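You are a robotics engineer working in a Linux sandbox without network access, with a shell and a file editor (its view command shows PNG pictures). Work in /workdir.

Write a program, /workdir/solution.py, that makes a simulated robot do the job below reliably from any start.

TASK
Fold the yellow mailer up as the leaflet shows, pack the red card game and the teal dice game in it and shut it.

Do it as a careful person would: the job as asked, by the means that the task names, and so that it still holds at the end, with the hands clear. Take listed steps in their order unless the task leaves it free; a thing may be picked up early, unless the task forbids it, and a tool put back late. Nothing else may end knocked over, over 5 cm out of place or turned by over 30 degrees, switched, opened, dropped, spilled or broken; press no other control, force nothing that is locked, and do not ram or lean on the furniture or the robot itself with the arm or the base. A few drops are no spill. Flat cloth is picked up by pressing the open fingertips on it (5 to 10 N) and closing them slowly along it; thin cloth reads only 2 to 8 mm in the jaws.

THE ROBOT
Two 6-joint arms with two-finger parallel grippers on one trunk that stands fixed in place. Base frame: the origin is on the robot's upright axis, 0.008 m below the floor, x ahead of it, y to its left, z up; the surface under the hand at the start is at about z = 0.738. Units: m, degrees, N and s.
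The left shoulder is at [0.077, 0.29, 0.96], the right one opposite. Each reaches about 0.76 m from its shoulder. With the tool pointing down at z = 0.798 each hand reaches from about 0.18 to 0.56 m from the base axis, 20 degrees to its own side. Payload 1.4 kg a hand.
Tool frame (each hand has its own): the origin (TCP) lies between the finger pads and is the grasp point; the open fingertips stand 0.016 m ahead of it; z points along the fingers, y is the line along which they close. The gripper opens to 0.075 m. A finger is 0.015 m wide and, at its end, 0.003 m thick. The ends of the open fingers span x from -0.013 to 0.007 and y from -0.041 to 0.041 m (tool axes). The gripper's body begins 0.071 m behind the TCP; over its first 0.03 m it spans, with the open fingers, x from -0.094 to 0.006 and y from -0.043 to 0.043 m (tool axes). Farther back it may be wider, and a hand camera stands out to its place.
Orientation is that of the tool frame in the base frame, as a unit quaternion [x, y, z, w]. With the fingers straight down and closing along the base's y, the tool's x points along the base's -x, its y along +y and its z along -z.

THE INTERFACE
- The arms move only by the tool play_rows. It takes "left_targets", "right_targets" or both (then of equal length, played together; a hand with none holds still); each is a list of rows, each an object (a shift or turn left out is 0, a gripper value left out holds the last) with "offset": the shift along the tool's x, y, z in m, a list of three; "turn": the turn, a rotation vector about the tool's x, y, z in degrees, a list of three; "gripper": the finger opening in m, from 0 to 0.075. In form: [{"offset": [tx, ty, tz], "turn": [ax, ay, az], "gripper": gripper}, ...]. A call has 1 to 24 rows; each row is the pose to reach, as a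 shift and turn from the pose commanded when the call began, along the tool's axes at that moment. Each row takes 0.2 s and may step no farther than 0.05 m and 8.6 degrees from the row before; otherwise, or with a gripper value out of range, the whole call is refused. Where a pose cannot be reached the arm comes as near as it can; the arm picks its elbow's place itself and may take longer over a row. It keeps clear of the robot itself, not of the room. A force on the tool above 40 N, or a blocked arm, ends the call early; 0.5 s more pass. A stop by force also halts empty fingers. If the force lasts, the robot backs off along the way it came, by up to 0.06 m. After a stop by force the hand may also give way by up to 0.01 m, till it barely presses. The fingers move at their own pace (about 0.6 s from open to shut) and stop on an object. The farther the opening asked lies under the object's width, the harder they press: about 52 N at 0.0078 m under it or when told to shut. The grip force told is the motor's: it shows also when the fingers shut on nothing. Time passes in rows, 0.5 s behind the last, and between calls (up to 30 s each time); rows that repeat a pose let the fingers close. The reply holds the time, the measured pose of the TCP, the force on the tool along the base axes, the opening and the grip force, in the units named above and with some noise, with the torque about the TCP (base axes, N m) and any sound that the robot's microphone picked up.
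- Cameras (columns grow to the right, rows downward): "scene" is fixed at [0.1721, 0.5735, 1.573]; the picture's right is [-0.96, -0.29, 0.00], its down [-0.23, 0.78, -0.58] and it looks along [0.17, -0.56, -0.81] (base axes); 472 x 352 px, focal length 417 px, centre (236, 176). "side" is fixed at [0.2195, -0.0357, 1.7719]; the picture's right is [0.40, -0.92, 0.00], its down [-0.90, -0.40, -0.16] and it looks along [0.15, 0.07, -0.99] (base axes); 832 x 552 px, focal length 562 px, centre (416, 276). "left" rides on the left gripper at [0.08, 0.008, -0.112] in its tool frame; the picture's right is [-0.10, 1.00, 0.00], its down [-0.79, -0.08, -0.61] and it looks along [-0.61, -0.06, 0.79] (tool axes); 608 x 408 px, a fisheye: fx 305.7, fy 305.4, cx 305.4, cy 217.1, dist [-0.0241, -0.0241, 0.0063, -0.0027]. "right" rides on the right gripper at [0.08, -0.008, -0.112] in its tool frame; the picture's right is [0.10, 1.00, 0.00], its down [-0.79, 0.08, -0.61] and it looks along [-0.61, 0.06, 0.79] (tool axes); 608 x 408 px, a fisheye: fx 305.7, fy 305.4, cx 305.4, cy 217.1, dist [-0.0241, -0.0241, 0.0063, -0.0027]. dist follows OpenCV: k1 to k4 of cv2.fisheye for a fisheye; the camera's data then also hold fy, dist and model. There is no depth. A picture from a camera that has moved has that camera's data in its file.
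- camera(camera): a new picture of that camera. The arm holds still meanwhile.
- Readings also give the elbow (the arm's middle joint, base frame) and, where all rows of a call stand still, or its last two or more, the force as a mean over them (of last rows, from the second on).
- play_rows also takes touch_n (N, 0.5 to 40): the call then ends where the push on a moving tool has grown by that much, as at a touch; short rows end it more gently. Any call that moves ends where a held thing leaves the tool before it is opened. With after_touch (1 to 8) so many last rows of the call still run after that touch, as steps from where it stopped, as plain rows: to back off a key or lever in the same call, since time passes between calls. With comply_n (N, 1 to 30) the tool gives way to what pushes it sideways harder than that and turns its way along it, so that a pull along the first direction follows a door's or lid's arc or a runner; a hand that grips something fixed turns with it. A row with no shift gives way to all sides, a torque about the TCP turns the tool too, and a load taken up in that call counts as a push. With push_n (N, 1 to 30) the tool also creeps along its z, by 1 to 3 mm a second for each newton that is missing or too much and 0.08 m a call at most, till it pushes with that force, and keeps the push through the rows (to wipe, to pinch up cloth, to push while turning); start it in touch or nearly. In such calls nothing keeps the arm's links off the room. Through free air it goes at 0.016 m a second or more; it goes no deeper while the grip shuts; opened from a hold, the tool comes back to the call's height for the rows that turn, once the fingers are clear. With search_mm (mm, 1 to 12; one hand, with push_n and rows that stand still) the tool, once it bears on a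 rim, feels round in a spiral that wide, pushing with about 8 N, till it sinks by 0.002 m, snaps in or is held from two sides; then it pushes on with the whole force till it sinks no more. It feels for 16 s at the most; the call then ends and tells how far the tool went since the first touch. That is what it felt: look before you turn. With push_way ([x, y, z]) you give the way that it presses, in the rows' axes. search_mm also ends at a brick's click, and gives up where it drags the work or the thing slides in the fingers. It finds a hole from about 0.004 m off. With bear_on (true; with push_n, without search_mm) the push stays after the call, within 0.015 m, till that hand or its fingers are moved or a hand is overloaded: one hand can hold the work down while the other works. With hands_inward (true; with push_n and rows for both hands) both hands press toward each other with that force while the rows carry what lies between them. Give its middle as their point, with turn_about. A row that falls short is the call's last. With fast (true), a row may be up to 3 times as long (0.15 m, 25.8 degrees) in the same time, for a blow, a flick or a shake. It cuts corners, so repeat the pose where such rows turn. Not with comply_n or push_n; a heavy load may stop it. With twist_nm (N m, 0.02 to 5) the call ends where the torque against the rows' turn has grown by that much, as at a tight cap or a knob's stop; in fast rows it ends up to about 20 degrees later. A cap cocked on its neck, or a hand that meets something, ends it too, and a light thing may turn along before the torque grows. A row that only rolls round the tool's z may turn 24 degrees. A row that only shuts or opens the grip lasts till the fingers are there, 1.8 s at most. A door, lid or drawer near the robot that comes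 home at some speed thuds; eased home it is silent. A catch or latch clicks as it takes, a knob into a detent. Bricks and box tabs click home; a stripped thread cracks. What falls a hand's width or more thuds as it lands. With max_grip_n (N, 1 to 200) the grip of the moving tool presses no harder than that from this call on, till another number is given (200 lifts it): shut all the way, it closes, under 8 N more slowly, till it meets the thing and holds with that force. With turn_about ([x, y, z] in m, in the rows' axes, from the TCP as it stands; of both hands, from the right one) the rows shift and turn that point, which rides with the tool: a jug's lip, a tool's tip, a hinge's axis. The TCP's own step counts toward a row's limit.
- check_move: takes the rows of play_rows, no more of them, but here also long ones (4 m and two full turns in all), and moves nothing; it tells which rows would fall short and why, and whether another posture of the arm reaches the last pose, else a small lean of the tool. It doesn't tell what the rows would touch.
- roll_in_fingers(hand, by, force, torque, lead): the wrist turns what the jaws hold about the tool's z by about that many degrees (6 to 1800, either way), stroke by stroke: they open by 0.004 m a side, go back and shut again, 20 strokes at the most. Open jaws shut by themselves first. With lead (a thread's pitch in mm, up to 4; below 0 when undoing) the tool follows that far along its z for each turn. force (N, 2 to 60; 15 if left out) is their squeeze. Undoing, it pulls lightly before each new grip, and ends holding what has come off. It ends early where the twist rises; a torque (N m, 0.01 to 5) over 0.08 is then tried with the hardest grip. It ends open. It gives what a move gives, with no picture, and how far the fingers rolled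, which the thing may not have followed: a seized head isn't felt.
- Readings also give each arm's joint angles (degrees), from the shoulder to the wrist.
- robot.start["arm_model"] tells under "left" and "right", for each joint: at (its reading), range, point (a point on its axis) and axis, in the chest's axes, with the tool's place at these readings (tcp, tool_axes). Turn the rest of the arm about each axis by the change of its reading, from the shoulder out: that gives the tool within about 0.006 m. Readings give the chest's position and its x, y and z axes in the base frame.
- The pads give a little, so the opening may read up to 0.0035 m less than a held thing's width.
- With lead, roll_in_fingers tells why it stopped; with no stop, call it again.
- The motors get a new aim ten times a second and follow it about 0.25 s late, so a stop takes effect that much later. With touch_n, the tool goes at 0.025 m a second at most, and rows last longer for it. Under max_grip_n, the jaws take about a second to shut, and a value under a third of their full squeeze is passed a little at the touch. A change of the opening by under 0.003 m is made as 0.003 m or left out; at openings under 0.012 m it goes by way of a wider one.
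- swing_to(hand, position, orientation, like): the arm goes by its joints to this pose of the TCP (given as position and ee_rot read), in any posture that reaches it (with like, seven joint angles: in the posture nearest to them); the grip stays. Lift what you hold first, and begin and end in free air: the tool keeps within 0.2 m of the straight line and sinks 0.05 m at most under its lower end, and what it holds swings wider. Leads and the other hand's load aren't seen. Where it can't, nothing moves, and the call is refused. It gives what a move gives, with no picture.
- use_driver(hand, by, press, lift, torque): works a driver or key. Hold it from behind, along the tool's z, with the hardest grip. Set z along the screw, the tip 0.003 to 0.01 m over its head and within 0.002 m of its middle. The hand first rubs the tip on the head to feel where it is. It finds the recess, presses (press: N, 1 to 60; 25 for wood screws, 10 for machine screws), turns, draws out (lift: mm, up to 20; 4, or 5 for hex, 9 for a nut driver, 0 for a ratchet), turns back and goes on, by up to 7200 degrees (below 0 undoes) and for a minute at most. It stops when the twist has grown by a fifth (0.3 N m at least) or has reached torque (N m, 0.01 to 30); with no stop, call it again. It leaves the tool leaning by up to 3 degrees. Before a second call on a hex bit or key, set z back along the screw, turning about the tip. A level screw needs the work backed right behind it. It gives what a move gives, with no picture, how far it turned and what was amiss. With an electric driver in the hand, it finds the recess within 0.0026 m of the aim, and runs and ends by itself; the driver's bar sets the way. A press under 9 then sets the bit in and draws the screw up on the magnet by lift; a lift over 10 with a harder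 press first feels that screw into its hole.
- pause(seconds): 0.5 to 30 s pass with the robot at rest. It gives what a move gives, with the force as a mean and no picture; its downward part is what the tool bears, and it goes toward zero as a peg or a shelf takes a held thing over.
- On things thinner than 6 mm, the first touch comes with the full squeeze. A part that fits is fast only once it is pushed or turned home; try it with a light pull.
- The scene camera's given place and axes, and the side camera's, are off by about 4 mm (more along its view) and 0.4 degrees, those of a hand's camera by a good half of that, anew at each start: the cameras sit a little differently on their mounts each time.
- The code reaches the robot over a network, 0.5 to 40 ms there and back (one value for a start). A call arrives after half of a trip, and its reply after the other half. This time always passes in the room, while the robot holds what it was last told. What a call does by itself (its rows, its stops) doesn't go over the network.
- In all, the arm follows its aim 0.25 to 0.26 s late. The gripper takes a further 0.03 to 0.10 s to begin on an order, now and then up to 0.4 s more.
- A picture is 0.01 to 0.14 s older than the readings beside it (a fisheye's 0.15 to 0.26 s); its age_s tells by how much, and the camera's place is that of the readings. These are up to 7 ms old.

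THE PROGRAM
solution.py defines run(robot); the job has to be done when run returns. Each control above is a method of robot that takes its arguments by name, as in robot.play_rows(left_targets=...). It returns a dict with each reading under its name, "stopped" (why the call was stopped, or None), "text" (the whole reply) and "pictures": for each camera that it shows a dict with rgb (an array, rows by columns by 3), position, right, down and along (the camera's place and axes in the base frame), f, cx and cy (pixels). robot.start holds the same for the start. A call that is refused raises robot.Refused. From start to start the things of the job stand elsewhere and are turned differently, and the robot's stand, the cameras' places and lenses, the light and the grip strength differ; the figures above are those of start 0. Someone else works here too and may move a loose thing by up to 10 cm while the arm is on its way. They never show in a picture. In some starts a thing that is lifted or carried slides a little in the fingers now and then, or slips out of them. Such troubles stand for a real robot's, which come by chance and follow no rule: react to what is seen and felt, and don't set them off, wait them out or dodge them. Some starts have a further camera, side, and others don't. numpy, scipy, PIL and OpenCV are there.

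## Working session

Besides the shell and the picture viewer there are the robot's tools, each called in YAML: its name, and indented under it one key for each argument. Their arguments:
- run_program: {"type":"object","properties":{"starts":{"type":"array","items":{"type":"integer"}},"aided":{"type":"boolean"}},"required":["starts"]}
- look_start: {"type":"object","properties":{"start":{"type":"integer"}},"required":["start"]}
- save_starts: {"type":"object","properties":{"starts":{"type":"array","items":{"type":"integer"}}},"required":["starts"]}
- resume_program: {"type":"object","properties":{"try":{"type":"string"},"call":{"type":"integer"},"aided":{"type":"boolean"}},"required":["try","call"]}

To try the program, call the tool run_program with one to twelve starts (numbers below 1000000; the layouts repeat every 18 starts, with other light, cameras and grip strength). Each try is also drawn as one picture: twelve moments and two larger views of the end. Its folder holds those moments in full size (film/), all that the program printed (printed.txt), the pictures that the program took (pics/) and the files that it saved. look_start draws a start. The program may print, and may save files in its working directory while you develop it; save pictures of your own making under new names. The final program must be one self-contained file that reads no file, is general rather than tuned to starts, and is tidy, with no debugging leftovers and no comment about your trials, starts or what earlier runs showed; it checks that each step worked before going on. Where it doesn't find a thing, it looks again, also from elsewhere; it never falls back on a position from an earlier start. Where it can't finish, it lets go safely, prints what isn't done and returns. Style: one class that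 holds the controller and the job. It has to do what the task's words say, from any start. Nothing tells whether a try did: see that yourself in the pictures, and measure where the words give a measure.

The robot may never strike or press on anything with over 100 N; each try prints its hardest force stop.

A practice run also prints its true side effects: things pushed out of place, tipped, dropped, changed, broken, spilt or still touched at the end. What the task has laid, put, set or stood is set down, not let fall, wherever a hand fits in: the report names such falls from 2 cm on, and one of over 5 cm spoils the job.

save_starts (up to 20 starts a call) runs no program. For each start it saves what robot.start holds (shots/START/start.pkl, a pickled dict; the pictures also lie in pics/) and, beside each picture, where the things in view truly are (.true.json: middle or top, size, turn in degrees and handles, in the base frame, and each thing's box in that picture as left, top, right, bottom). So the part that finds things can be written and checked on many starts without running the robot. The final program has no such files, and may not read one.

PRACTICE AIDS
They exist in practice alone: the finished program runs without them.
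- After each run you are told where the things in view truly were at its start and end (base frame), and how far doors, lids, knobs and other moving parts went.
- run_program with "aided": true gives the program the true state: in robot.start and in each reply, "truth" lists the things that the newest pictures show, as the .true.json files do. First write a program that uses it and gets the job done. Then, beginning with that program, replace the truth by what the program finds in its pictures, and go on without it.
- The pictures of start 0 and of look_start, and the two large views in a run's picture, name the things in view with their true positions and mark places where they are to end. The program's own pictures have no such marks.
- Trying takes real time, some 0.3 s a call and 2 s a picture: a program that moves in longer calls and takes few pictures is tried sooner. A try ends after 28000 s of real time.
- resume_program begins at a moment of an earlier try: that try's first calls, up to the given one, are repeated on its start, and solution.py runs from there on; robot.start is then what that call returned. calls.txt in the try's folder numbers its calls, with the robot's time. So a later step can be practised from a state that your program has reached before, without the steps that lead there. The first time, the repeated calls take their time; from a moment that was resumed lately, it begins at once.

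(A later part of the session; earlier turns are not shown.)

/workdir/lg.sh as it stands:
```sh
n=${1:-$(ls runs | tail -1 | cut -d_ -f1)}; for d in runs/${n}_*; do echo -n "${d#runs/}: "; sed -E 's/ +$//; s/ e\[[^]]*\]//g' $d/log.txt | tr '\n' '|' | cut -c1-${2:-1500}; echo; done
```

```bash
cd /workdir && cat src/p3_vis.py
```

```text
    # ---- Seeing the mailer

    def snap(self, *sides):
        """Pictures from these hands, once the arms have rested for longer than a picture is old."""
        self.wait(0.5)
        for side in sides:
            self.learn_lag(side, 0.25)
        return [self.shoot(side) for side in sides]

    def shoot(self, side):
        """A picture from a hand camera, with its corrected pose, its yellow parts and the robot masked out."""
        lens = self.robot.camera(camera=HAND[side])['pictures'][HAND[side]]
        given = pose(np.c_[lens['right'], lens['down'], lens['along']], 1000 * np.asarray(lens['position']))
        given[:3, :3] = Rotation.from_matrix(given[:3, :3]).as_matrix()
        mount = np.linalg.inv(self.read_tool(side)) @ given
        view = {'lens': lens, 'mount': mount, 'joints': self.read_joints(side),
                'pose': self.tool(side) @ nudged(mount, self.error[side][11:])}
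        red, green, blue = cv2.split(cv2.GaussianBlur(lens['rgb'].astype(np.float32), (0, 0), 0.8) + 4)
        view['red'] = ramp(1 - green / red, 0.34, 0.44) * ramp(0.22 * (red - blue) - (green - blue), -1, 1)
        view['teal'] = ramp(1 - red / green, 0.36, 0.48) * (blue > 0.7 * green) * (blue < 1.4 * green)
        view['yellow'] = ramp(1 - blue / green, 0.4, 0.52) * ramp(green / red, 0.55, 0.63)
        view['chroma'] = green - blue
        view['shade'] = np.log(red + green)
        view['hidden'] = self.robot_mask(view, side)
        return view

    def robot_mask(self, view, owner):
        """Where the hands and the other arm stand in a hand camera's picture, or its lens shows nothing."""
        lens = view['lens']
        mask = np.ones(lens['rgb'].shape[:2], np.uint8)
        cv2.circle(mask, (int(lens['cx']), int(lens['cy'])), int(0.94 * lens['f']), 0, -1)
        for side in HAND:
            parts = hand_parts(side, self.read_gap(side))
            parts = [carry(self.tool(side), part) for part in (parts[:-1] if side == owner else parts)]
            if side != owner:
                joints = arm_chain(side, self.read_joints(side))[1]
                joints.append(joints[-1] + 85 * unit((joints[-1] - joints[0]) * [1, 1, 0]))
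                around = 52 * np.r_[np.eye(3), -np.eye(3)]
                parts += [np.r_[a + around, b + around] for a, b in zip(joints, joints[1:])]
            for part in parts:
                points = (part[:, None] + part[None]).reshape(-1, 3) / 2
                points = points[unit(points - view['pose'][:3, 3]) @ view['pose'][:3, 2] > 0.1]
                if len(points):
                    cv2.fillConvexPoly(mask, cv2.convexHull(project(view, points).astype(np.int32)), 1)
        return cv2.dilate(mask, np.ones((17, 17), np.uint8)).astype(np.float32)

    @staticmethod
    def visible_rims(view, poses, chosen=slice(None)):
        """The samples of the panels' rims that should show as edges in a view."""
        panel, eye = RIM_PANEL[chosen], view['pose'][:3, 3]
        axes = poses[panel, :3, :3]
        place = np.einsum('nij,nj->ni', axes, RIM_PLACE[chosen]) + poses[panel, :3, 3]
        outward, face = np.einsum('nij,nj->ni', axes, RIM_OUTWARD[chosen]), axes[:, :, 2]
        across = unit(np.cross(place - eye, np.cross(face, outward)))
        across *= np.sign((across * outward).sum(1, keepdims=True))
        distance = np.linalg.norm(place - eye, axis=1)
        inner, inner_reach = first_hit(poses, eye, unit(place - 2 * across - eye))
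        outer, outer_reach = first_hit(poses, eye, unit(place + 3.5 * across - eye))
        parallel = np.abs((poses[outer, :3, 2] * face).sum(1)) > 0.9
        keep = (inner == panel) & ((outer < 0) | (~parallel & (outer_reach > distance - 8)))
        place = place + face * np.sign(((eye - place) * face).sum(1, keepdims=True)) * CARD / 2
        pixel = project(view, place)
        keep &= sample(view['hidden'], pixel, 1.0) < 0.5
        place, across, pixel = place[keep], across[keep], pixel[keep]
        along = unit(project(view, place + np.cross(face, outward)[keep]) - pixel)
        normal = along[:, ::-1] * [1, -1]
        scale = ((project(view, place + across) - pixel) * normal).sum(1)
        return {'panel': panel[keep], 'place': place, 'across': across, 'pixel': pixel, 'scale': np.abs(scale),
                'normal': normal * np.sign(scale)[:, None], 'outline': outer[keep] < 0}

    @staticmethod
    def edge_strength(view, rims, span):
        """How much like the expected edge the picture looks at each half pixel across each rim sample."""
        offsets = np.arange(-span - 3, span + 3.1, 0.5)
        pixels = rims['pixel'][:, None] + offsets[:, None] * rims['normal'][:, None]
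        yellow, chroma, shade = (sample(view[key], pixels) for key in ('yellow', 'chroma', 'shade'))
        seen = sample(view['hidden'], pixels, 1.0) < 0.5
        inside, outside = yellow[:, :-12], yellow[:, 12:]
        drop = (chroma[:, 3:-9] - chroma[:, 9:-3]) / (np.maximum(chroma, 0).max(1, keepdims=True) + 10)
        outline = np.maximum(drop, 0) * inside * (1 - outside)
        inner = np.tanh(5 * np.abs(shade[:, 3:-9] - shade[:, 9:-3])) * inside * outside
        return offsets[6:-6], np.where(rims['outline'][:, None], outline, inner) * seen[:, :-12] * seen[:, 12:]

    def align(self, views, state, spread, slack, spans, chosen=slice(None)):
        """Fit the mailer's state, and the views' poses, to the edges in the pictures.

        spread and slack say how far the state and a view's pose may be off; spans are the pixels searched
        in each pass. Gives the state, and for each view its fitted pose, that pose's weight and the rims.
        """
        free = np.flatnonzero(spread)
        prior = 1 / np.r_[spread[free], np.tile(slack, len(views))] ** 2
        change, fitted, results = np.zeros(len(prior)), state.copy(), []
        for span in spans:
            poses, pivots, axes = panel_poses(fitted)
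            rows, misses, weights, results = [], [], [], []
            for k, view in enumerate(views):
                own = slice(len(free) + 6 * k, len(free) + 6 * k + 6)
                view = dict(view, pose=nudged(view['pose'], change[own]))
                rims = self.visible_rims(view, poses, chosen)
                offsets, strength = self.edge_strength(view, rims, span)
                best = (strength * np.exp(-0.5 * (offsets / span) ** 2)).argmax(1)
                near = strength ** 2 * (np.abs(offsets - offsets[best][:, None]) < 1.1) + 1e-12
                rims['miss'] = near @ offsets / near.sum(1)
                rims['found'] = strength[np.arange(len(best)), best] > 0.25
                push = rims['across'] * rims['scale'][:, None]
                swings = np.radians(np.einsum('npi,ni->np', np.cross(axes, rims['place'][:, None] - pivots), push))
                row = np.zeros((len(push), len(prior)))
                row[:, :len(free)] = np.c_[push, swings * MOVED_BY[rims['panel']]][:, free]
                row[:, own] = -np.c_[push, np.radians(np.cross(rims['place'] - view['pose'][:3, 3], push))]
                rows.append(row)
                misses.append(rims['miss'])
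                weights.append(rims['found'] * np.where(rims['outline'], 0.5, 0.1))
                results.append({'own': own, 'rims': rims})
            rows, misses, weights = np.vstack(rows), np.concatenate(misses), np.concatenate(weights)
            step = np.zeros(len(prior))
            for width in span * np.array([0.6, 0.4, 0.25, 0.25]):
                weighted = rows.T * weights / (1 + ((misses - rows @ step) / width) ** 2) ** 2 * min(1, 5 / span)
                step = np.linalg.solve(weighted @ rows + np.diag(prior), weighted @ misses - prior * change)
            change += step
            fitted[free] = state[free] + change[:len(free)]
            for view, result in zip(views, results):
                own = result['own']
                result.update(pose=nudged(view['pose'], change[own]), weight=weighted[own] @ rows[:, own])
        return fitted, results

    @staticmethod
    def agreement(results, panels=None, within=1.5):
        """The share of the expected edge samples that lie on an edge in the pictures, and their number."""
        hits = []
        for rims in (result['rims'] for result in results):
            counted = rims['outline'] if panels is None else np.isin(rims['panel'], [NAMES.index(p) for p in panels])
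            hits += list((rims['found'] & (np.abs(rims['miss']) < within))[counted])
        return sum(hits) / max(len(hits), 1), sum(hits)

    def evidence(self, views, state, chosen=slice(None)):
        """How many more of the chosen rim samples lie on an edge in the pictures than beside one."""
        poses, total = panel_poses(state)[0], 0.0
        for view in views:
            rims = self.visible_rims(view, poses, chosen)
            offsets, strength = self.edge_strength(view, rims, 3)
            found = ramp((strength * np.exp(-0.5 * (offsets / 3) ** 2)).max(1), 0.1, 0.4)
            total += np.where(rims['outline'], found - 0.55, 0.6 * (found - 0.45)).sum()
        return total

    def search_near(self, views, state, chosen):
        """Shift and turn the mailer to where the pictures are yellow inside its outline and not outside."""
        shifts = np.stack(np.meshgrid(*[np.arange(-126, 127, 7.0)] * 2, [0.0]), -1).reshape(-1, 1, 3)
        yaws, centre = np.arange(-44, 45, 4), state[:3]
        scores = np.zeros((len(yaws), len(shifts)))
        for view in views:
            rims = self.visible_rims(dict(view, hidden=0 * view['hidden']), panel_poses(state)[0], chosen)
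            place, across = (rims[key][rims['outline']][::3] for key in ('place', 'across'))
            yellow = cv2.GaussianBlur((view['yellow'] - 0.5) * (1 - view['hidden']), (0, 0), 2.5)
            for score, yaw in zip(scores, yaws):
                for way in (1, -1):
                    points = (place - 7 * way * across - centre) @ turn(Z, -yaw) + centre
                    score += way * sample(yellow, project(view, points + shifts)).sum(1)
        best, found = np.unravel_index(scores.argmax(), scores.shape), state.copy()
        found[:4] += np.r_[shifts[best[1], 0], yaws[best[0]]]
        return found

    def measure(self, views, expected):
        """The mailer's state in these views, and how well it fits them. expected has the folds that were worked on."""
        hoped, spread = self.state.copy(), np.r_[20, 20, 0, 8, np.zeros(len(FOLD))]
        hoped[[FOLD[name] for name in expected]] = list(expected.values())
        moved = {name: MOVED_BY[RIM_PANEL, NAMES.index(name)] for name in NAMES if name in expected}
        still = ~np.any([np.zeros(len(RIM_PANEL)), *moved.values()], 0)
        state, results = self.align(views, hoped, spread, VIEW_SLACK, (25, 16, 10, 6, 4, 3), still)
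        if self.agreement(results)[0] < 0.7:
            other = self.align(views, self.search_near(views, hoped, still), spread, VIEW_SLACK, (10, 6, 4, 3), still)
            state, results = max((state, results), other, key=lambda fit: self.agreement(fit[1])[1])
        fitted = [dict(view, pose=result['pose']) for view, result in zip(views, results)]
        if expected:
            state = max((state + (hoped - self.state) * share for share in np.linspace(0, -1, 16)),
                        key=lambda trial: self.evidence(fitted, trial, ~still))
        for name, chosen in moved.items():
            ends, fold = sorted((self.state[FOLD[name]], expected[name])), np.eye(len(state))[FOLD[name]]
            changes = [0] if 'top' in name else np.arange(ends[0] - 45, ends[1] + 36, 3.0) - state[FOLD[name]]
            state += fold * max(changes, key=lambda by: self.evidence(fitted, state + by * fold, chosen) - abs(by) / 15)
        spread[4:] = [6 if name in expected else 2.5 for name in FOLD]
        state, results = self.align(views, state, spread, VIEW_SLACK, (8, 6, 4, 3, 3))
        return state, self.agreement(results)[0]

    def sight_game(self, view, colour):
        """A game's pose, its size as it lies and the misfit of its outline in mm; None if the view doesn't show it."""
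        def misfit(x, size):
            corners = carry(pose(turn(Z, x[2]), [x[0], x[1], floor + size[2] / 2]), CUBE * size) - eye
            shadow = eye + corners * (level - eye[2]) / corners[:, 2:]
            beyond = (shadow @ ways.T).max(0) - (rim * ways).sum(1) - 2
            return np.where(covered, np.minimum(beyond, 0), beyond)

        eye, level, fits = view['pose'][:3, 3], self.state[2] + 12, []
        grid = np.stack(np.meshgrid(np.arange(100, 800, 1.5), np.arange(-700, 700, 1.5), [level]), -1)[:, :, 0]
        mask = sample(view[colour] * (1 - view['hidden']), project(view, grid)) > 0.5
        mask = cv2.morphologyEx(mask.astype(np.uint8), cv2.MORPH_CLOSE, np.ones((5, 5)))
        count, blobs = cv2.connectedComponents(cv2.morphologyEx(mask, cv2.MORPH_OPEN, np.ones((3, 3))))
        ways = np.c_[np.transpose(polar(1, np.arange(0, 360, 10))), np.zeros(36)]
        for points in (grid[blobs == k] for k in range(1, count)):
            if not 400 < len(points) < 6000:
                continue
            rim = points[(points @ ways.T).argmax(0)]
            outside = rim + 6 * ways - eye
            covered = sample(view['hidden'], project(view, eye + outside), 1.0) > 0.1
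            covered |= first_hit(panel_poses(self.state)[0], eye, unit(outside))[1] < np.linalg.norm(outside, axis=1)
            floor = self.state[2] + CARD * self.in_tray(points.mean(0))
            for order, doubt in (((0, 1, 2), 0), ((0, 2, 1), 1), ((1, 2, 0), 1.5)):
                size = np.take(GAMES[colour], order)
                for yaw in (0, 60, 120):
                    fit = least_squares(misfit, [*points.mean(0)[:2], yaw], method='lm', args=(size,), ftol=1e-3)
                    fits.append({'pose': pose(turn(Z, fit.x[2]), [*fit.x[:2], floor + size[2] / 2]), 'size': size,
                                 'misfit': np.sqrt(2 * fit.cost / len(ways)) + doubt + 6 * covered.mean()})
        return min((fit for fit in fits if fit['misfit'] < 6), key=lambda fit: fit['misfit'], default=None)

    def in_tray(self, points, margin=0.0):
        local = carry(np.linalg.inv(self.frame), points)[..., :2]
        return bool(np.all(np.abs(local) < np.array([HALF_DEPTH, WING_HINGE]) - margin))

    def search_table(self, views, state):
        """Place the mailer, folded as in state, where the pictures show yellow over the table."""
        cell = 6.0
        grid = np.stack(np.meshgrid(np.arange(-200, 1000, cell), np.arange(-750, 750, cell), [state[2]],
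                                    indexing='ij'), -1)[:, :, 0]
        evidence = np.zeros(grid.shape[:2], np.float32)
        for view in views:
            pixels = project(view, grid)
            evidence += (2 * sample(view['yellow'], pixels) - 1) * (sample(view['hidden'], pixels, 1.0) < 0.5)
        patch = np.stack(np.meshgrid(*[np.arange(-52, 53) * cell] * 2, [0.0], indexing='ij'), -1)[:, :, 0]
        best, found = -np.inf, state.copy()
        for yaw in range(-180, 180, 3):
            flat = np.clip(patch @ turn(Z, yaw) * 2 + 640, 0, 1279).astype(int)
            shape = (CHART[flat[..., 0], flat[..., 1]] >= 0).astype(np.float32)
            _, score, _, (column, row) = cv2.minMaxLoc(cv2.matchTemplate(evidence, shape, cv2.TM_CCORR))
            if score > best:
                best, found[:3], found[3] = score, grid[row + 52, column + 52], yaw
        return found

    def sight_blank(self, view):
        """The camera's pose as the flat blank's outline tells it, or None if that outline isn't seen."""
        _, results = self.align([view], self.state, np.zeros(len(self.state)), np.r_[25, 25, 25, 5, 5, 5],
                                (45, 45, 35, 25, 18, 12, 8, 5, 3, 3))
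        share, count = self.agreement(results)
        if share < 0.6 or count < 70:
            return None
        floor = np.diag([0.7, 0.7, 0.7, 0.17, 0.17, 0.17]) ** 2
        doubt = np.linalg.inv(results[0]['weight'] + 1e-6 * np.eye(6)) + floor
        return {'joints': view['joints'], 'mount': view['mount'], 'weight': np.linalg.cholesky(np.linalg.inv(doubt)).T,
                'seen': np.linalg.inv(self.frame) @ results[0]['pose']}

    @staticmethod
    def sight_fingers(views):
        """A corner of each open fingertip, and the pixel where it shows in the hand's own pictures."""
        zoom, view, found = 4, dict(views[0], pose=views[0]['mount']), []
        chroma = np.mean([one['chroma'] for one in views], 0)
        for jaw in (1, -1):
            outline = np.array([(6, 37.7, 16), (6, 40.4, 16), (6, 43.8, -6), (-27, 37.8, -6), (-5, 37.8, 16)])
            pixels = project(view, outline * [1, jaw, 1])
            shape = np.ones((24 * zoom, 28 * zoom), np.float32)
            cv2.fillPoly(shape, [np.round((pixels - pixels[0] + [14, 8]) * zoom).astype(np.int32)], 0)
            window = cv2.resize(cv2.getRectSubPix(chroma, (80, 80), pixels[0].tolist()), None, fx=zoom, fy=zoom)
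            _, score, _, place = cv2.minMaxLoc(cv2.matchTemplate(window, shape, cv2.TM_CCOEFF_NORMED))
            if score > 0.85:
                found.append((view, outline[0] * [1, jaw, 1], pixels[0] + (np.array(place) + 0.5) / zoom - [26, 32]))
        return found

    def fit_arms(self, sightings, fingertips=()):
        """Find both arms' errors and the blank's place from the cameras' poses over the blank."""
        def unpack(x):
            return {side: ARM_ERROR + part * ARM_SPREAD for side, part in zip(HAND, np.split(x[4:], 2))}

        def misfit(x):
            error, frame, out = unpack(x), mailer_frame(x), [x[4:]]
            for side, (view, corner, pixel) in fingertips:
                out.append((project(dict(view, pose=nudged(view['mount'], error[side][11:])), corner) - pixel) / 0.5)
            for side, one in sightings:
                camera = true_tool(side, one['joints'], error[side]) @ nudged(one['mount'], error[side][11:])
                out.append(one['weight'] @ difference(camera, frame @ one['seen']))
            return np.concatenate(out)

        start = np.concatenate([self.state[:4]] + [(self.error[side] - ARM_ERROR) / ARM_SPREAD for side in HAND])
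        result = least_squares(misfit, start, method='lm', ftol=1e-4)
        self.state[:4], self.error = result.x[:4], unpack(result.x)
        return np.sqrt(np.mean(result.fun[-6 * len(sightings):].reshape(-1, 6) ** 2, axis=1))

    def take_views(self, sights):
        """Bring each hand's camera to an eye point, facing a subject (both in the base frame), and take pictures."""
        paths = {}
        for side, sight in sights.items():
            clear = unloaded(self.target(side))
            clear[1:3] = np.maximum(clear[1:3], 110)
            paths[side] = [clear, viewpoint(*carry(np.linalg.inv(self.frame), sight) * [1, side, 1])]
        self.go(paths, step=40)
        return self.snap(*sights)

    def look(self, expected=None):
        """Measure the mailer anew, also from elsewhere if it isn't as expected."""
        expected, views = expected or {}, []
        x, y, table = self.state[:3]
        poses = panel_poses(self.state)[0][RIM_PANEL]
        middle = (np.einsum('nij,nj->ni', poses[:, :3, :3], RIM_PLACE) + poses[:, :3, 3]).mean(0)
        before, beside, above = (max(x - 135, 245), 240), (x - 5, 280), (x - 40, 200)
        for eyes in ((before, beside), (beside, before), (above, above)):
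            views += self.take_views({side: ([ahead, y / 2 + side * across, table + 285], middle)
                                      for side, (ahead, across) in zip(HAND, eyes)})
            state, agreement = self.measure(views, expected)
            for side in HAND:
                if state[FOLD['outer', side]] > 80:
                    state[[FOLD[name, side] for name in LATCHED]] = list(LATCHED.values())
            surprise = max((abs(state[FOLD[name]] - angle) for name, angle in expected.items()), default=0)
            if agreement > 0.62 and (surprise < 25 or len(views) > 2):
                self.state = state
                return views
        raise RuntimeError('the mailer was not recognised')

    def find_games(self, *colours):
        """Look over the table, beginning where the games were last seen, until each of these is found."""
        table = self.state[2]
        known = [self.games.pop(colour)['pose'][:3, 3] for colour in colours if colour in self.games]
        spots = [(x, abs(y)) for x, y, _ in known] + [(480, 320), (400, 420), (560, 400), (520, 200), (420, 60)]
        for x, y in spots:
            for view in self.take_views({side: ([max(x - 130, 260), side * (y + 290) / 2, table + 290], [x, side * y, table])
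                                         for side in HAND}):
                for colour in colours:
                    seen = [game for game in (self.sight_game(view, colour), self.games.get(colour)) if game]
                    if seen:
                        self.games[colour] = min(seen, key=lambda game: game['misfit'])
            if all(colour in self.games and self.games[colour]['misfit'] < 3.5 for colour in colours):
                return
        if not all(colour in self.games for colour in colours):
            raise RuntimeError('a game was not found')
```

run_program:
  starts: [0,12]
  aided: true

```text
start 0: the program ran to its end; ended at 543 s after 375 calls; force stops 0; side effects: none; picture: runs/062_start0/film.png
truly, at the start (base frame, m): yellow mailer middle [0.271, -0.002, 0.74], turned -89.0 degrees; red card game middle [0.365, 0.346, 0.749], turned 164.0 degrees; yellow mailer inside top [0.275, -0.002, 0.741], turned -89.0 degrees; teal dice game middle [0.354, -0.275, 0.75], turned -86.0 degrees; yellow mailer right outer wall middle [0.273, -0.125, 0.74], turned to 0.0 degrees (shut 90.0, open 0.0); yellow mailer left outer wall middle [0.268, 0.121, 0.74], turned to 0.0 degrees (shut 90.0, open 0.0); yellow mailer left wall top middle [0.268, 0.153, 0.74], turned to 0.0 degrees (shut 90.0, open 0.0); yellow mailer left back ear middle [0.361, 0.118, 0.74], turned to 0.0 degrees (shut 90.0, open 0.0); yellow mailer left inner wall middle [0.267, 0.186, 0.74], turned to 0.0 degrees (shut 90.0, open 0.0); yellow mailer right wall top middle [0.274, -0.158, 0.74], turned to 0.0 degrees (shut 90.0, open 0.0); yellow mailer right front ear middle [0.181, -0.123, 0.74], turned to -0.0 degrees (shut 90.0, open 0.0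); yellow mailer right inner wall middle [0.274, -0.191, 0.74], turned to 0.0 degrees (shut 90.0, open 0.0); yellow mailer right back ear middle [0.365, -0.119, 0.74], turned to 0.0 degrees (shut 90.0, open 0.0); yellow mailer front wall middle [0.177, -0.004, 0.74], turned to 0.0 degrees (shut 90.0, open 0.0); yellow mailer left front ear middle [0.176, 0.114, 0.74], turned to -0.0 degrees (shut 90.0, open 0.0); yellow mailer back wall middle [0.364, -0.001, 0.74], turned to -0.0 degrees (shut 90.0, open 0.0)
truly, at the end (base frame, m): yellow mailer middle [0.376, 0.011, 0.74], turned -89.0 degrees; red card game middle [0.365, 0.346, 0.749], turned 164.0 degrees; yellow mailer inside top [0.38, 0.011, 0.741], turned -89.0 degrees; teal dice game middle [0.354, -0.275, 0.75], turned -86.0 degrees; yellow mailer left lid wing middle [0.477, 0.116, 0.855], turned to 9.2 degrees (shut 90.0, open 0.0); yellow mailer right inner wall middle [0.378, -0.093, 0.805], turned to 74.9 degrees (shut 90.0, open 0.0); yellow mailer right wall top middle [0.378, -0.119, 0.79], turned to 28.8 degrees (shut 90.0, open 0.0); yellow mailer right front ear middle [0.339, -0.081, 0.771], turned to 85.7 degrees (shut 90.0, open 0.0); yellow mailer left front ear middle [0.303, 0.128, 0.767], turned to -10.4 degrees (shut 90.0, open 0.0); yellow mailer left back ear middle [0.455, 0.128, 0.767], turned to -26.2 degrees (shut 90.0, open 0.0); yellow mailer lid middle [0.48, 0.012, 0.852], turned to -25.2 degrees (shut 90.0, open 0.0); yellow mailer right lid wing middle [0.482, -0.091, 0.853], turned to 0.0 degrees (shut 90.0, open 0.0); yellow mailer tuck flap middle [0.526, 0.013, 0.927], turned to 0.1 degrees (shut 90.0, open 0.0); yellow mailer left inner wall middle [0.374, 0.198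, 0.748], turned to 16.7 degrees (shut 90.0, open 0.0); yellow mailer right outer wall middle [0.378, -0.1, 0.763], turned to 51.8 degrees (shut 90.0, open 0.0); yellow mailer left wall top middle [0.375, 0.167, 0.74], turned to -1.3 degrees (shut 90.0, open 0.0)
truly, parts that move: yellow mailer right outer wall turns from 90 (shut) to 0 (open) degrees: 0 at the start, -0.3 to 90.6 on the way, 51.8 at the end; yellow mailer left outer wall turns from 90 (shut) to 0 (open) degrees: 0 at the start, -0.1 to 0.3 on the way, 0.2 at the end; yellow mailer left wall top turns from 90 (shut) to 0 (open) degrees: 0 at the start, -1.7 to 5.5 on the way, -1.3 at the end; yellow mailer left back ear turns from 90 (shut) to 0 (open) degrees: 0 at the start, -51.8 to 0.1 on the way, -26.2 at the end; yellow mailer left inner wall turns from 90 (shut) to 0 (open) degrees: 0 at the start, -0.2 to 47.6 on the way, 16.7 at the end; yellow mailer right wall top turns from 90 (shut) to 0 (open) degrees: 0 at the start, -1.1 to 60.4 on the way, 28.8 at the end; yellow mailer right front ear turns from 90 (shut) to 0 (open) degrees: -0 at the start, -24.8 to 167 on the way, 85.7 at the end; yellow mailer right inner wall turns from 90 (shut) to 0 (open) degrees: 0 at the start, 0 to 131.7 on the way, 74.9 at the end

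start 12: the program ran to its end; ended at 833 s after 566 calls; force stops 1, the hardest at 40 N; side effects: none; picture: runs/062_start12/film.png
truly, at the start (base frame, m): yellow mailer middle [0.468, -0.151, 0.722], turned -98.0 degrees; red card game middle [0.521, 0.215, 0.731], turned 42.0 degrees; yellow mailer inside top [0.472, -0.152, 0.723], turned -98.0 degrees; teal dice game middle [0.527, -0.385, 0.732], turned -106.0 degrees; yellow mailer left front ear middle [0.393, -0.021, 0.722], turned to -0.0 degrees (shut 90.0, open 0.0); yellow mailer left inner wall middle [0.493, 0.035, 0.722], turned to 0.0 degrees (shut 90.0, open 0.0); yellow mailer left wall top middle [0.489, 0.003, 0.722], turned to 0.0 degrees (shut 90.0, open 0.0); yellow mailer left outer wall middle [0.485, -0.029, 0.722], turned to 0.0 degrees (shut 90.0, open 0.0); yellow mailer front wall middle [0.375, -0.138, 0.722], turned to 0.0 degrees (shut 90.0, open 0.0); yellow mailer left back ear middle [0.575, -0.046, 0.722], turned to 0.0 degrees (shut 90.0, open 0.0); yellow mailer right front ear middle [0.36, -0.256, 0.722], turned to -0.0 degrees (shut 90.0, open 0.0); yellow mailer right inner wall middle [0.442, -0.338, 0.722], turned to 0.0 degrees (shut 90.0, open 0.0); yellow mailer back wall middle [0.56, -0.164, 0.722], turned to -0.0 degrees (shut 90.0, open 0.0); yellow mailer right wall top middle [0.446, -0.306, 0.722], turned to 0.0 degrees (shut 90.0, open 0.0); yellow mailer right outer wall middle [0.451, -0.273, 0.722], turned to 0.0 degrees (shut 90.0, open 0.0); yellow mailer left lid wing middle [0.667, -0.074, 0.722], turned to 0.0 degrees (shut 90.0, open 0.0)
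truly, at the end (base frame, m): yellow mailer middle [0.421, -0.011, 0.722], turned -93.0 degrees; red card game middle [0.522, 0.217, 0.731], turned 40.0 degrees; yellow mailer inside top [0.425, -0.012, 0.723], turned -93.0 degrees; teal dice game middle [0.527, -0.385, 0.732], turned -106.0 degrees; yellow mailer left lid wing middle [0.519, 0.088, 0.837], turned to -0.0 degrees (shut 90.0, open 0.0); yellow mailer right inner wall middle [0.416, -0.116, 0.786], turned to 80.7 degrees (shut 90.0, open 0.0); yellow mailer left wall top middle [0.426, 0.079, 0.781], turned to 80.8 degrees (shut 90.0, open 0.0); yellow mailer right lid wing middle [0.505, -0.119, 0.839], turned to 11.3 degrees (shut 90.0, open 0.0); yellow mailer right wall top middle [0.415, -0.142, 0.771], turned to 23.7 degrees (shut 90.0, open 0.0); yellow mailer right front ear middle [0.382, -0.1, 0.749], turned to 88.2 degrees (shut 90.0, open 0.0); yellow mailer left outer wall middle [0.426, 0.082, 0.751], turned to 89.6 degrees (shut 90.0, open 0.0); yellow mailer left inner wall middle [0.425, 0.075, 0.753], turned to 98.4 degrees (shut 90.0, open 0.0); yellow mailer left front ear middle [0.391, 0.08, 0.749], turned to 89.6 degrees (shut 90.0, open 0.0); yellow mailer left back ear middle [0.46, 0.077, 0.749], turned to 89.6 degrees (shut 90.0, open 0.0); yellow mailer right outer wall middle [0.416, -0.123, 0.745], turned to 51.9 degrees (shut 90.0, open 0.0); yellow mailer tuck flap middle [0.555, -0.018, 0.913], turned to 0.1 degrees (shut 90.0, open 0.0)
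truly, parts that move: yellow mailer left front ear turns from 90 (shut) to 0 (open) degrees: -0 at the start, -27.9 to 164.3 on the way, 89.6 at the end; yellow mailer left inner wall turns from 90 (shut) to 0 (open) degrees: 0 at the start, 0 to 111.2 on the way, 98.4 at the end; yellow mailer left wall top turns from 90 (shut) to 0 (open) degrees: 0 at the start, -2.1 to 97.9 on the way, 80.8 at the end; yellow mailer left outer wall turns from 90 (shut) to 0 (open) degrees: 0 at the start, -0.1 to 90.4 on the way, 89.6 at the end; yellow mailer front wall turns from 90 (shut) to 0 (open) degrees: 0 at the start, 0 to 146.9 on the way, 91.3 at the end; yellow mailer left back ear turns from 90 (shut) to 0 (open) degrees: 0 at the start, -73.5 to 167.5 on the way, 89.6 at the end; yellow mailer right front ear turns from 90 (shut) to 0 (open) degrees: -0 at the start, -27.9 to 169.1 on the way, 88.2 at the end; yellow mailer right inner wall turns from 90 (shut) to 0 (open) degrees: 0 at the start, -0.2 to 139.8 on the way, 80.7 at the end
```

```bash
cd /workdir && ./lg.sh 062 2500; cat tr.py; python tr.py 062_start0 0 0;  python tr.py 062_start12 0 0
```

```text
062_start0: fit 1.2 14 [278. -1.9 736.2 0.8] 1|38 at[278 -1 1]d[0 1 0]|55 Lw=16|79 back=35|92 at[371 15 0]d[-14 -5 -1]|105 at[380 19 1]d[-5 -1 -1]|124 front=11|153 front=86 Lfe=-19/-10! Rfe=-11|186 back=82 Lbe=-27 Rbe=-28 Lfe=-19/-10!|203 Li=15 Lfe=-19/-10!|220 Ri=25/18! Lfe=-19/-10!|259 Rbe=84 Lfe=-19/-10! Ri=25/18!|288 Rfe=86 Lfe=-19/-10! Ri=25/18!|  STOP 314 row 4 (right hand): the held thing left the tool; the comma [-0.2, 0.1, 0.7] [0.7, 0.6, 1.0]|  STOP 319 row 2 (right hand): the held thing left the tool; the comma [0.4, 0.7, -0.4] [-1.0, 0.2, -0.8]|  STOP 324 row 4 (right hand): the held thing left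 the tool; the comma [-0.4, -0.1, -0.4] [0.2, 0.6, 0.2]|clicks 0|341 Ro=52 Rt=49/34! Ri=61/75! ag0.88x4|  FAIL Ro90 359 a side wall would not roll over ['roll_wall']|375 Ro=52 Rt=49/29! Ri=56/75! Lt=4/-1! ag0.87x4|EXC SystemError('halt Ro90') ['experiment:1476', 'raise_sides:1353', 'fold:1320', 'insist:1443', 'insist:1308', 'act:1437']|END t 543.3 calls 375 lid=-25 Lt=-1 Li=17 Lfe=-10 Lbe=-26 Lw=9 Ro=52 Rt=29 Ri=75 Rfe=86 M[376 11 740] 1|

062_start12: fit 1.0 13 [462.9 -150.6 722.8 -8. ] 4|54 at[463 -151 -8]d[0 0 0]|67 at[422 -91 -4]d[11 -16 2]|81 at[414 -80 -5]d[3 -5 1]|99 Rw=9|116 Rw=24|139 back=34 Rw=31|153 at[414 -79 -6]d[3 -4 0]|171 front=16|201 front=67 Lfe=0 Rfe=-1|227 front=87|262 back=86|279 Li=16|296 Ri=23/18!|339 Lbe=88 Ri=23/18!|368 Lfe=86|  STOP 398 row 4 (left hand): the force on the tool passed its limit a [1.4, -0.6, 0.6] [-0.1, -0.7, -0.2]|  FAIL Lo90 398 a move ended early ['roll_wall', 'seat_tabs', 'go', 'go', 'play', 'play']|410 Lo=90 Lt=82/75! Li=98/104! at[391 -48 -7]d[-28 30 0]|  KEY 419 heard click, click|428 at[416 -6 -2]d[4 -6 -2]|462 Rbe=87|486 Rfe=87|  STOP 516 row 2 (right hand): the held thing left the tool; the comma [0.5, -0.1, 0.2] [2.2, 2.4, 1.3]|clicks 0|537 Ro=52 Rt=51/33! Ri=64/81! ag0.85x4|  FAIL Ro90 550 a side wall would not roll over ['roll_wall']|566 Ro=52 Rt=49/24! Ri=57/81! ag0.85x4|EXC SystemError('halt Ro90') ['experiment:1476', 'raise_sides:1353', 'fold:1320', 'insist:1443', 'insist:1308', 'act:1437']|END t 833.0 calls 566 Lo=90 Lt=81 Li=98 Lfe=90 Lbe=90 Ro=52 Rt=24 Ri=81 Rfe=88 Rw=11 M[421 -11 722] -3|

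"""tr.py run first last [finger]: where/target per call from the trace (no new run needed)"""
from core import *
import sys
run=sys.argv[1]; a,b=map(int,sys.argv[2:4]); fing=float(sys.argv[4]) if len(sys.argv)>4 else 0
M=pickle.load(open(f'runs/{run}/marks.pkl','rb'))
if a==b==0: print({k:v[0] for k,v in M.items()}); sys.exit()
k=max((v[0],i,k) for i,(k,v) in enumerate(M.items()) if v[0]<a)[2]; d=pickle.loads(zlib.decompress(base64.b64decode(M[k][1]))); F=mailer_frame(d['state']); print(k,d['state'][:4]); prev={}
I=lambda x:' '.join('%d'%round(v) for v in x)
for t in pickle.load(open(f'runs/{run}/trace.pkl','rb')):
    if a<=t['n']<=b and (len(sys.argv)<6 or t['h']==int(sys.argv[5])):
        h=t['h']; g=t.get('gap',50); give=t['rows'][-1]-t['q']-t['head']*JOINT_LAG
        w=waypoint_of(h,F,true_tool(h,t['q']-FLEX*give,d['error'][h]),g,fing); x=waypoint_of(h,F,true_tool(h,t['aim'],d['error'][h]),g,fing)
        A={k:v for k,v in t.get('truth',{}).items() if abs(np.max(np.abs(v-prev.get(k,v if k!='M' and not prev else 999))))>1.5}; prev={**t.get('truth',{}),**prev,**A}
        print(t['n'],HAND[h][0],I(w[:6]),'e',I((w-x)[:3]),'F',I(t['force']),'g%.0f'%g,*[f"{short(k)}={I(np.atleast_1d(v))}" for k,v in A.items()])
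{'cal': 30, 'Lw17': 38, 'back33': 55, 'room79': 79, 'front17': 105, 'room124': 124, 'front88': 124, 'back86': 153, 'Li18': 186, 'Ri18': 203, 'room220': 220, 'Rbe87': 220, 'Rfe87': 259, 'Ro90': 288, "Ro90'": 341, "Ro90''": 375}
{'cal': 30, 'room54': 54, 'Rw17': 81, "Rw17'": 99, 'back33': 116, 'room139': 139, 'front17': 153, 'room171': 171, 'front88': 171, "front88'": 201, 'back86': 227, 'Li18': 262, 'Ri18': 279, 'room296': 296, 'Lbe87': 296, 'Lfe87': 339, 'Lo90': 368, 'room410': 410, 'Rbe87': 428, 'Rfe87': 462, 'Ro90': 486, "Ro90'": 537, "Ro90''": 566}
```

```bash
cd /workdir && python tr.py 062_start0 296 333 -1 -1; echo; python tr.py 062_start12 376 398 -1 1; echo;  python tr.py 062_start12 494 520 -1 -1
```

```text
Ro90 [382.7  16.2 736.2   0.8]
296 r -4 188 44 50 0 0 e 0 -1 -2 F 0 -2 0 g0 M=375 15 740 1 0
297 r -4 172 60 51 3 0 e 0 2 -6 F 0 -2 0 g0 Ri=41 Rt=10 Ro=19
298 r -5 145 81 49 8 0 e -1 0 -3 F 0 -2 -1 g0 Ro=41 Rw=0
299 r -6 117 87 45 13 0 e -2 1 -5 F 0 -2 -2 g0 Ri=35 Rt=7 Ro=64
300 r -7 93 88 39 18 0 e -3 -1 -2 F 0 -2 -2 g6 Ri=33 Ro=83 Rfe=88 Rbe=88
301 r -6 75 84 31 23 1 e -2 -3 1 F 0 -2 -3 g34 Rt=12 Ri=45 Ro=90 Rfe=91 Rbe=90
302 r -6 69 77 25 25 0 e -2 -2 -1 F 0 -2 -4 g40 Rt=20 Ri=57
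303 r -6 68 70 20 25 0 e -2 -2 -1 F 0 -2 -5 g40 Rt=26 Ri=70
304 r -6 67 60 16 25 0 e -2 -1 -5 F 0 -1 -5 g40 Ri=92
305 r -7 69 51 11 25 0 e -3 2 -7 F 0 0 -5 g40 Ri=111 Ro=87 Rfe=89
306 r -8 69 44 7 25 0 e -4 2 -6 F 0 1 -5 g40 Rt=24 Ri=122 Ro=89
307 r -8 71 36 4 25 0 e -4 3 -7 F 0 1 -5 g40 Ri=130
308 r -9 70 35 4 25 0 e -5 3 -6 F 0 1 -4 g40
309 r -8 70 34 3 25 0 e -4 3 -5 F 0 1 -4 g40 Ro=90
310 r -5 65 24 1 26 0 e -1 -5 -1 F 0 1 -2 g37 Rt=22
311 r 1 59 20 3 27 0 e 5 -12 6 F 0 0 0 g37 Ri=127 Rt=19
312 r -1 85 17 0 26 0 e 4 -1 3 F 0 0 0 g9 Ri=122 Rt=57
313 r 0 83 17 0 27 0 e 4 -2 3 F 0 0 0 g11 Rt=55
315 r 0 88 9 -1 27 -1 e 4 3 1 F 0 2 -8 g10 Ri=120 Rt=59 M=376 13 740 1 0
315 r 0 88 9 -1 27 -1 e 4 3 1 F 0 2 -8 g10
316 r -3 87 9 -1 26 0 e 1 2 -5 F 0 0 0 g10
317 r -3 88 9 -1 26 0 e 1 2 -5 F 0 0 0 g9
318 r -3 86 10 -1 26 0 e 1 1 -4 F 0 0 0 g9
320 r -1 89 9 -1 27 -1 e 4 3 1 F 0 2 -8 g9
320 r -1 89 9 -1 27 -1 e 4 3 1 F 0 2 -8 g9
321 r -3 86 9 0 26 0 e 1 1 -6 F 0 0 0 g9 Rt=60
322 r -3 87 9 -1 26 0 e 1 1 -5 F 0 0 0 g9
323 r -3 84 9 0 26 0 e 1 0 -5 F 0 0 0 g11 Rt=56
325 r -1 87 8 -1 27 -1 e 3 3 0 F 0 2 -8 g11
325 r -1 87 8 -1 27 -1 e 3 3 0 F 0 2 -8 g11
326 r -4 85 9 -1 26 0 e 0 1 -5 F 0 0 0 g11
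327 r -5 87 9 -1 26 0 e 0 1 -5 F 0 0 0 g9 Rt=58
328 r -4 84 10 0 26 0 e 0 0 -4 F 0 0 0 g12
329 r -4 88 8 -1 26 -1 e 0 3 0 F 0 2 -8 g12
330 r -7 84 9 0 26 0 e -2 0 -5 F 0 0 0 g12
331 r -7 76 8 0 26 0 e -2 1 -6 F 0 0 0 g30 Ri=116 Rt=50
332 r -42 138 113 14 20 -1 e -2 2 -1 F 0 0 0 g30 Rt=34 Ri=75 Rfe=86 Ro=52 Rbe=85

Lo90 [418.7 -77.6 722.8  -6.1]
376 l -8 186 43 50 -1 0 e -4 -3 -2 F 0 -2 0 g0 M=424 -77 722 -6 0
377 l -7 172 58 51 2 0 e -3 2 -8 F 0 -2 0 g0 Li=40 Lt=9 Lo=17
378 l -7 143 78 49 8 0 e -3 -2 -6 F 0 -2 -1 g0 Lo=40 Lw=0
379 l -9 118 82 45 13 -1 e -5 1 -9 F 0 -2 -1 g0 Li=34 Lt=7 Lo=64
380 l -11 94 83 38 18 0 e -7 -1 -6 F 0 -2 -2 g6 Li=32 Lo=84 Lfe=89
381 l -10 77 82 30 23 0 e -6 -1 -1 F 0 -2 -3 g34 Lt=13 Li=45 Lo=90 Lbe=90
382 l -10 72 76 24 24 0 e -6 1 -1 F 0 -2 -3 g39 Lt=27 Li=49
383 l -10 68 69 20 24 0 e -6 0 -3 F 0 -2 -4 g42 Lt=49
384 l -10 63 60 15 25 1 e -6 -4 -5 F 0 -1 -5 g42 Lt=66
385 l -10 65 52 11 25 0 e -6 -1 -6 F 0 0 -5 g42 Lt=84 Li=47
386 l -10 68 43 7 24 0 e -6 1 -7 F 0 1 -5 g42 Lt=98 Lo=89
387 l -11 68 36 5 24 1 e -7 0 -7 F 0 1 -5 g39 Li=56
388 l -10 69 34 4 24 0 e -6 1 -7 F 0 1 -4 g39 Li=58
389 l -10 70 32 3 24 0 e -6 2 -7 F 0 1 -4 g39
390 l -8 67 21 0 25 0 e -4 -1 -3 F 0 1 -2 g39 Li=62
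391 l -6 62 18 2 26 0 e 2 -8 4 F 0 0 0 g39 Li=59
392 l -5 81 18 1 27 0 e 3 -5 4 F 0 0 0 g9 Li=111 Lt=69 M=425 -80 722 -6 0
393 l -6 80 18 1 27 0 e 2 -4 4 F 0 0 0 g10 Li=108
394 l -4 80 15 1 27 0 e 4 -4 7 F 0 2 -8 g11
395 l -5 81 14 1 27 0 e 3 -4 0 F 0 0 0 g10
396 l -6 83 14 1 26 0 e 2 -3 0 F 0 0 0 g9
397 l -6 82 14 1 26 0 e 2 -3 0 F 0 0 0 g9 M=425 -78 722 -6 0
398 l -4 82 14 1 26 0 e 4 -4 6 F 0 2 -8 g9 Li=106 Lt=74

Ro90 [416.4  -5.3 722.8  -2.4]
494 r -4 187 46 50 0 0 e 0 -2 0 F 0 -1 0 g0 M=421 -6 722 -2 0
495 r -3 172 60 52 3 0 e 1 2 -7 F 0 -2 0 g0 Ri=40 Rt=9 Ro=18
496 r -4 145 82 49 8 0 e 0 0 -2 F 0 -2 -1 g0 Ri=44 Rt=11 Ro=37
497 r -4 117 88 45 14 0 e 0 1 -4 F 0 -1 -1 g0 Ri=36 Rt=8 Ro=62
498 r -5 92 89 39 19 0 e -1 -3 -1 F 0 -2 -2 g6 Ri=34 Ro=82 Rfe=89 Rbe=89
499 r -5 72 86 32 24 1 e -1 -6 3 F 0 -2 -3 g34 Rt=11 Ri=44 Ro=90
500 r -5 67 80 26 25 0 e -1 -5 2 F 0 -2 -3 g39 Rt=15 Ri=57
501 r -4 64 71 20 25 0 e 0 -4 -1 F 0 -2 -4 g42 Ri=78
502 r -4 66 62 15 26 0 e 0 -1 -3 F 0 -1 -5 g42 Ri=99
503 r -7 66 51 11 25 0 e -3 0 -7 F 0 0 -5 g42 Rt=13 Ri=117 Ro=84
504 r -7 67 43 8 25 0 e -3 -1 -7 F 0 1 -5 g39 Ri=129 Ro=88
505 r -8 70 36 4 25 0 e -4 2 -7 F 0 1 -5 g39 Ri=140 Ro=90
506 r -8 69 35 4 25 0 e -4 1 -7 F 0 1 -4 g39
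507 r -8 69 34 3 25 0 e -4 2 -5 F 0 1 -4 g39
508 r -4 63 20 1 26 0 e 0 -6 -4 F 0 1 -2 g39
509 r 1 57 20 3 27 0 e 5 -14 6 F 0 0 0 g38 Ri=136 Ro=89 Rt=6
510 r 1 85 15 -1 27 0 e 4 -1 1 F 0 0 0 g9 Ro=90 Ri=123 Rt=56
511 r 0 82 15 0 27 0 e 4 -2 1 F 0 0 0 g11 Rt=54
512 r 0 87 9 -1 27 0 e 4 2 1 F 0 2 -8 g10 Ri=122 Rt=56 M=421 -9 722 -2 0
513 r -2 85 8 0 26 0 e 2 0 -6 F 0 0 0 g10
514 r -2 86 9 0 26 0 e 2 1 -5 F 0 0 0 g9
515 r -2 86 8 0 26 0 e 2 1 -6 F 0 0 0 g11
517 r -1 88 9 0 26 0 e 3 3 1 F 0 2 -8 g9 Rt=59
517 r -1 88 9 0 26 0 e 3 3 1 F 0 2 -8 g9
518 r -3 86 9 0 26 0 e 1 1 -5 F 0 0 0 g9
519 r -3 87 10 0 26 0 e 1 1 -4 F 0 0 0 g9
520 r -3 88 9 -1 26 -1 e 1 2 -5 F 0 0 0 g9 Rt=57
```

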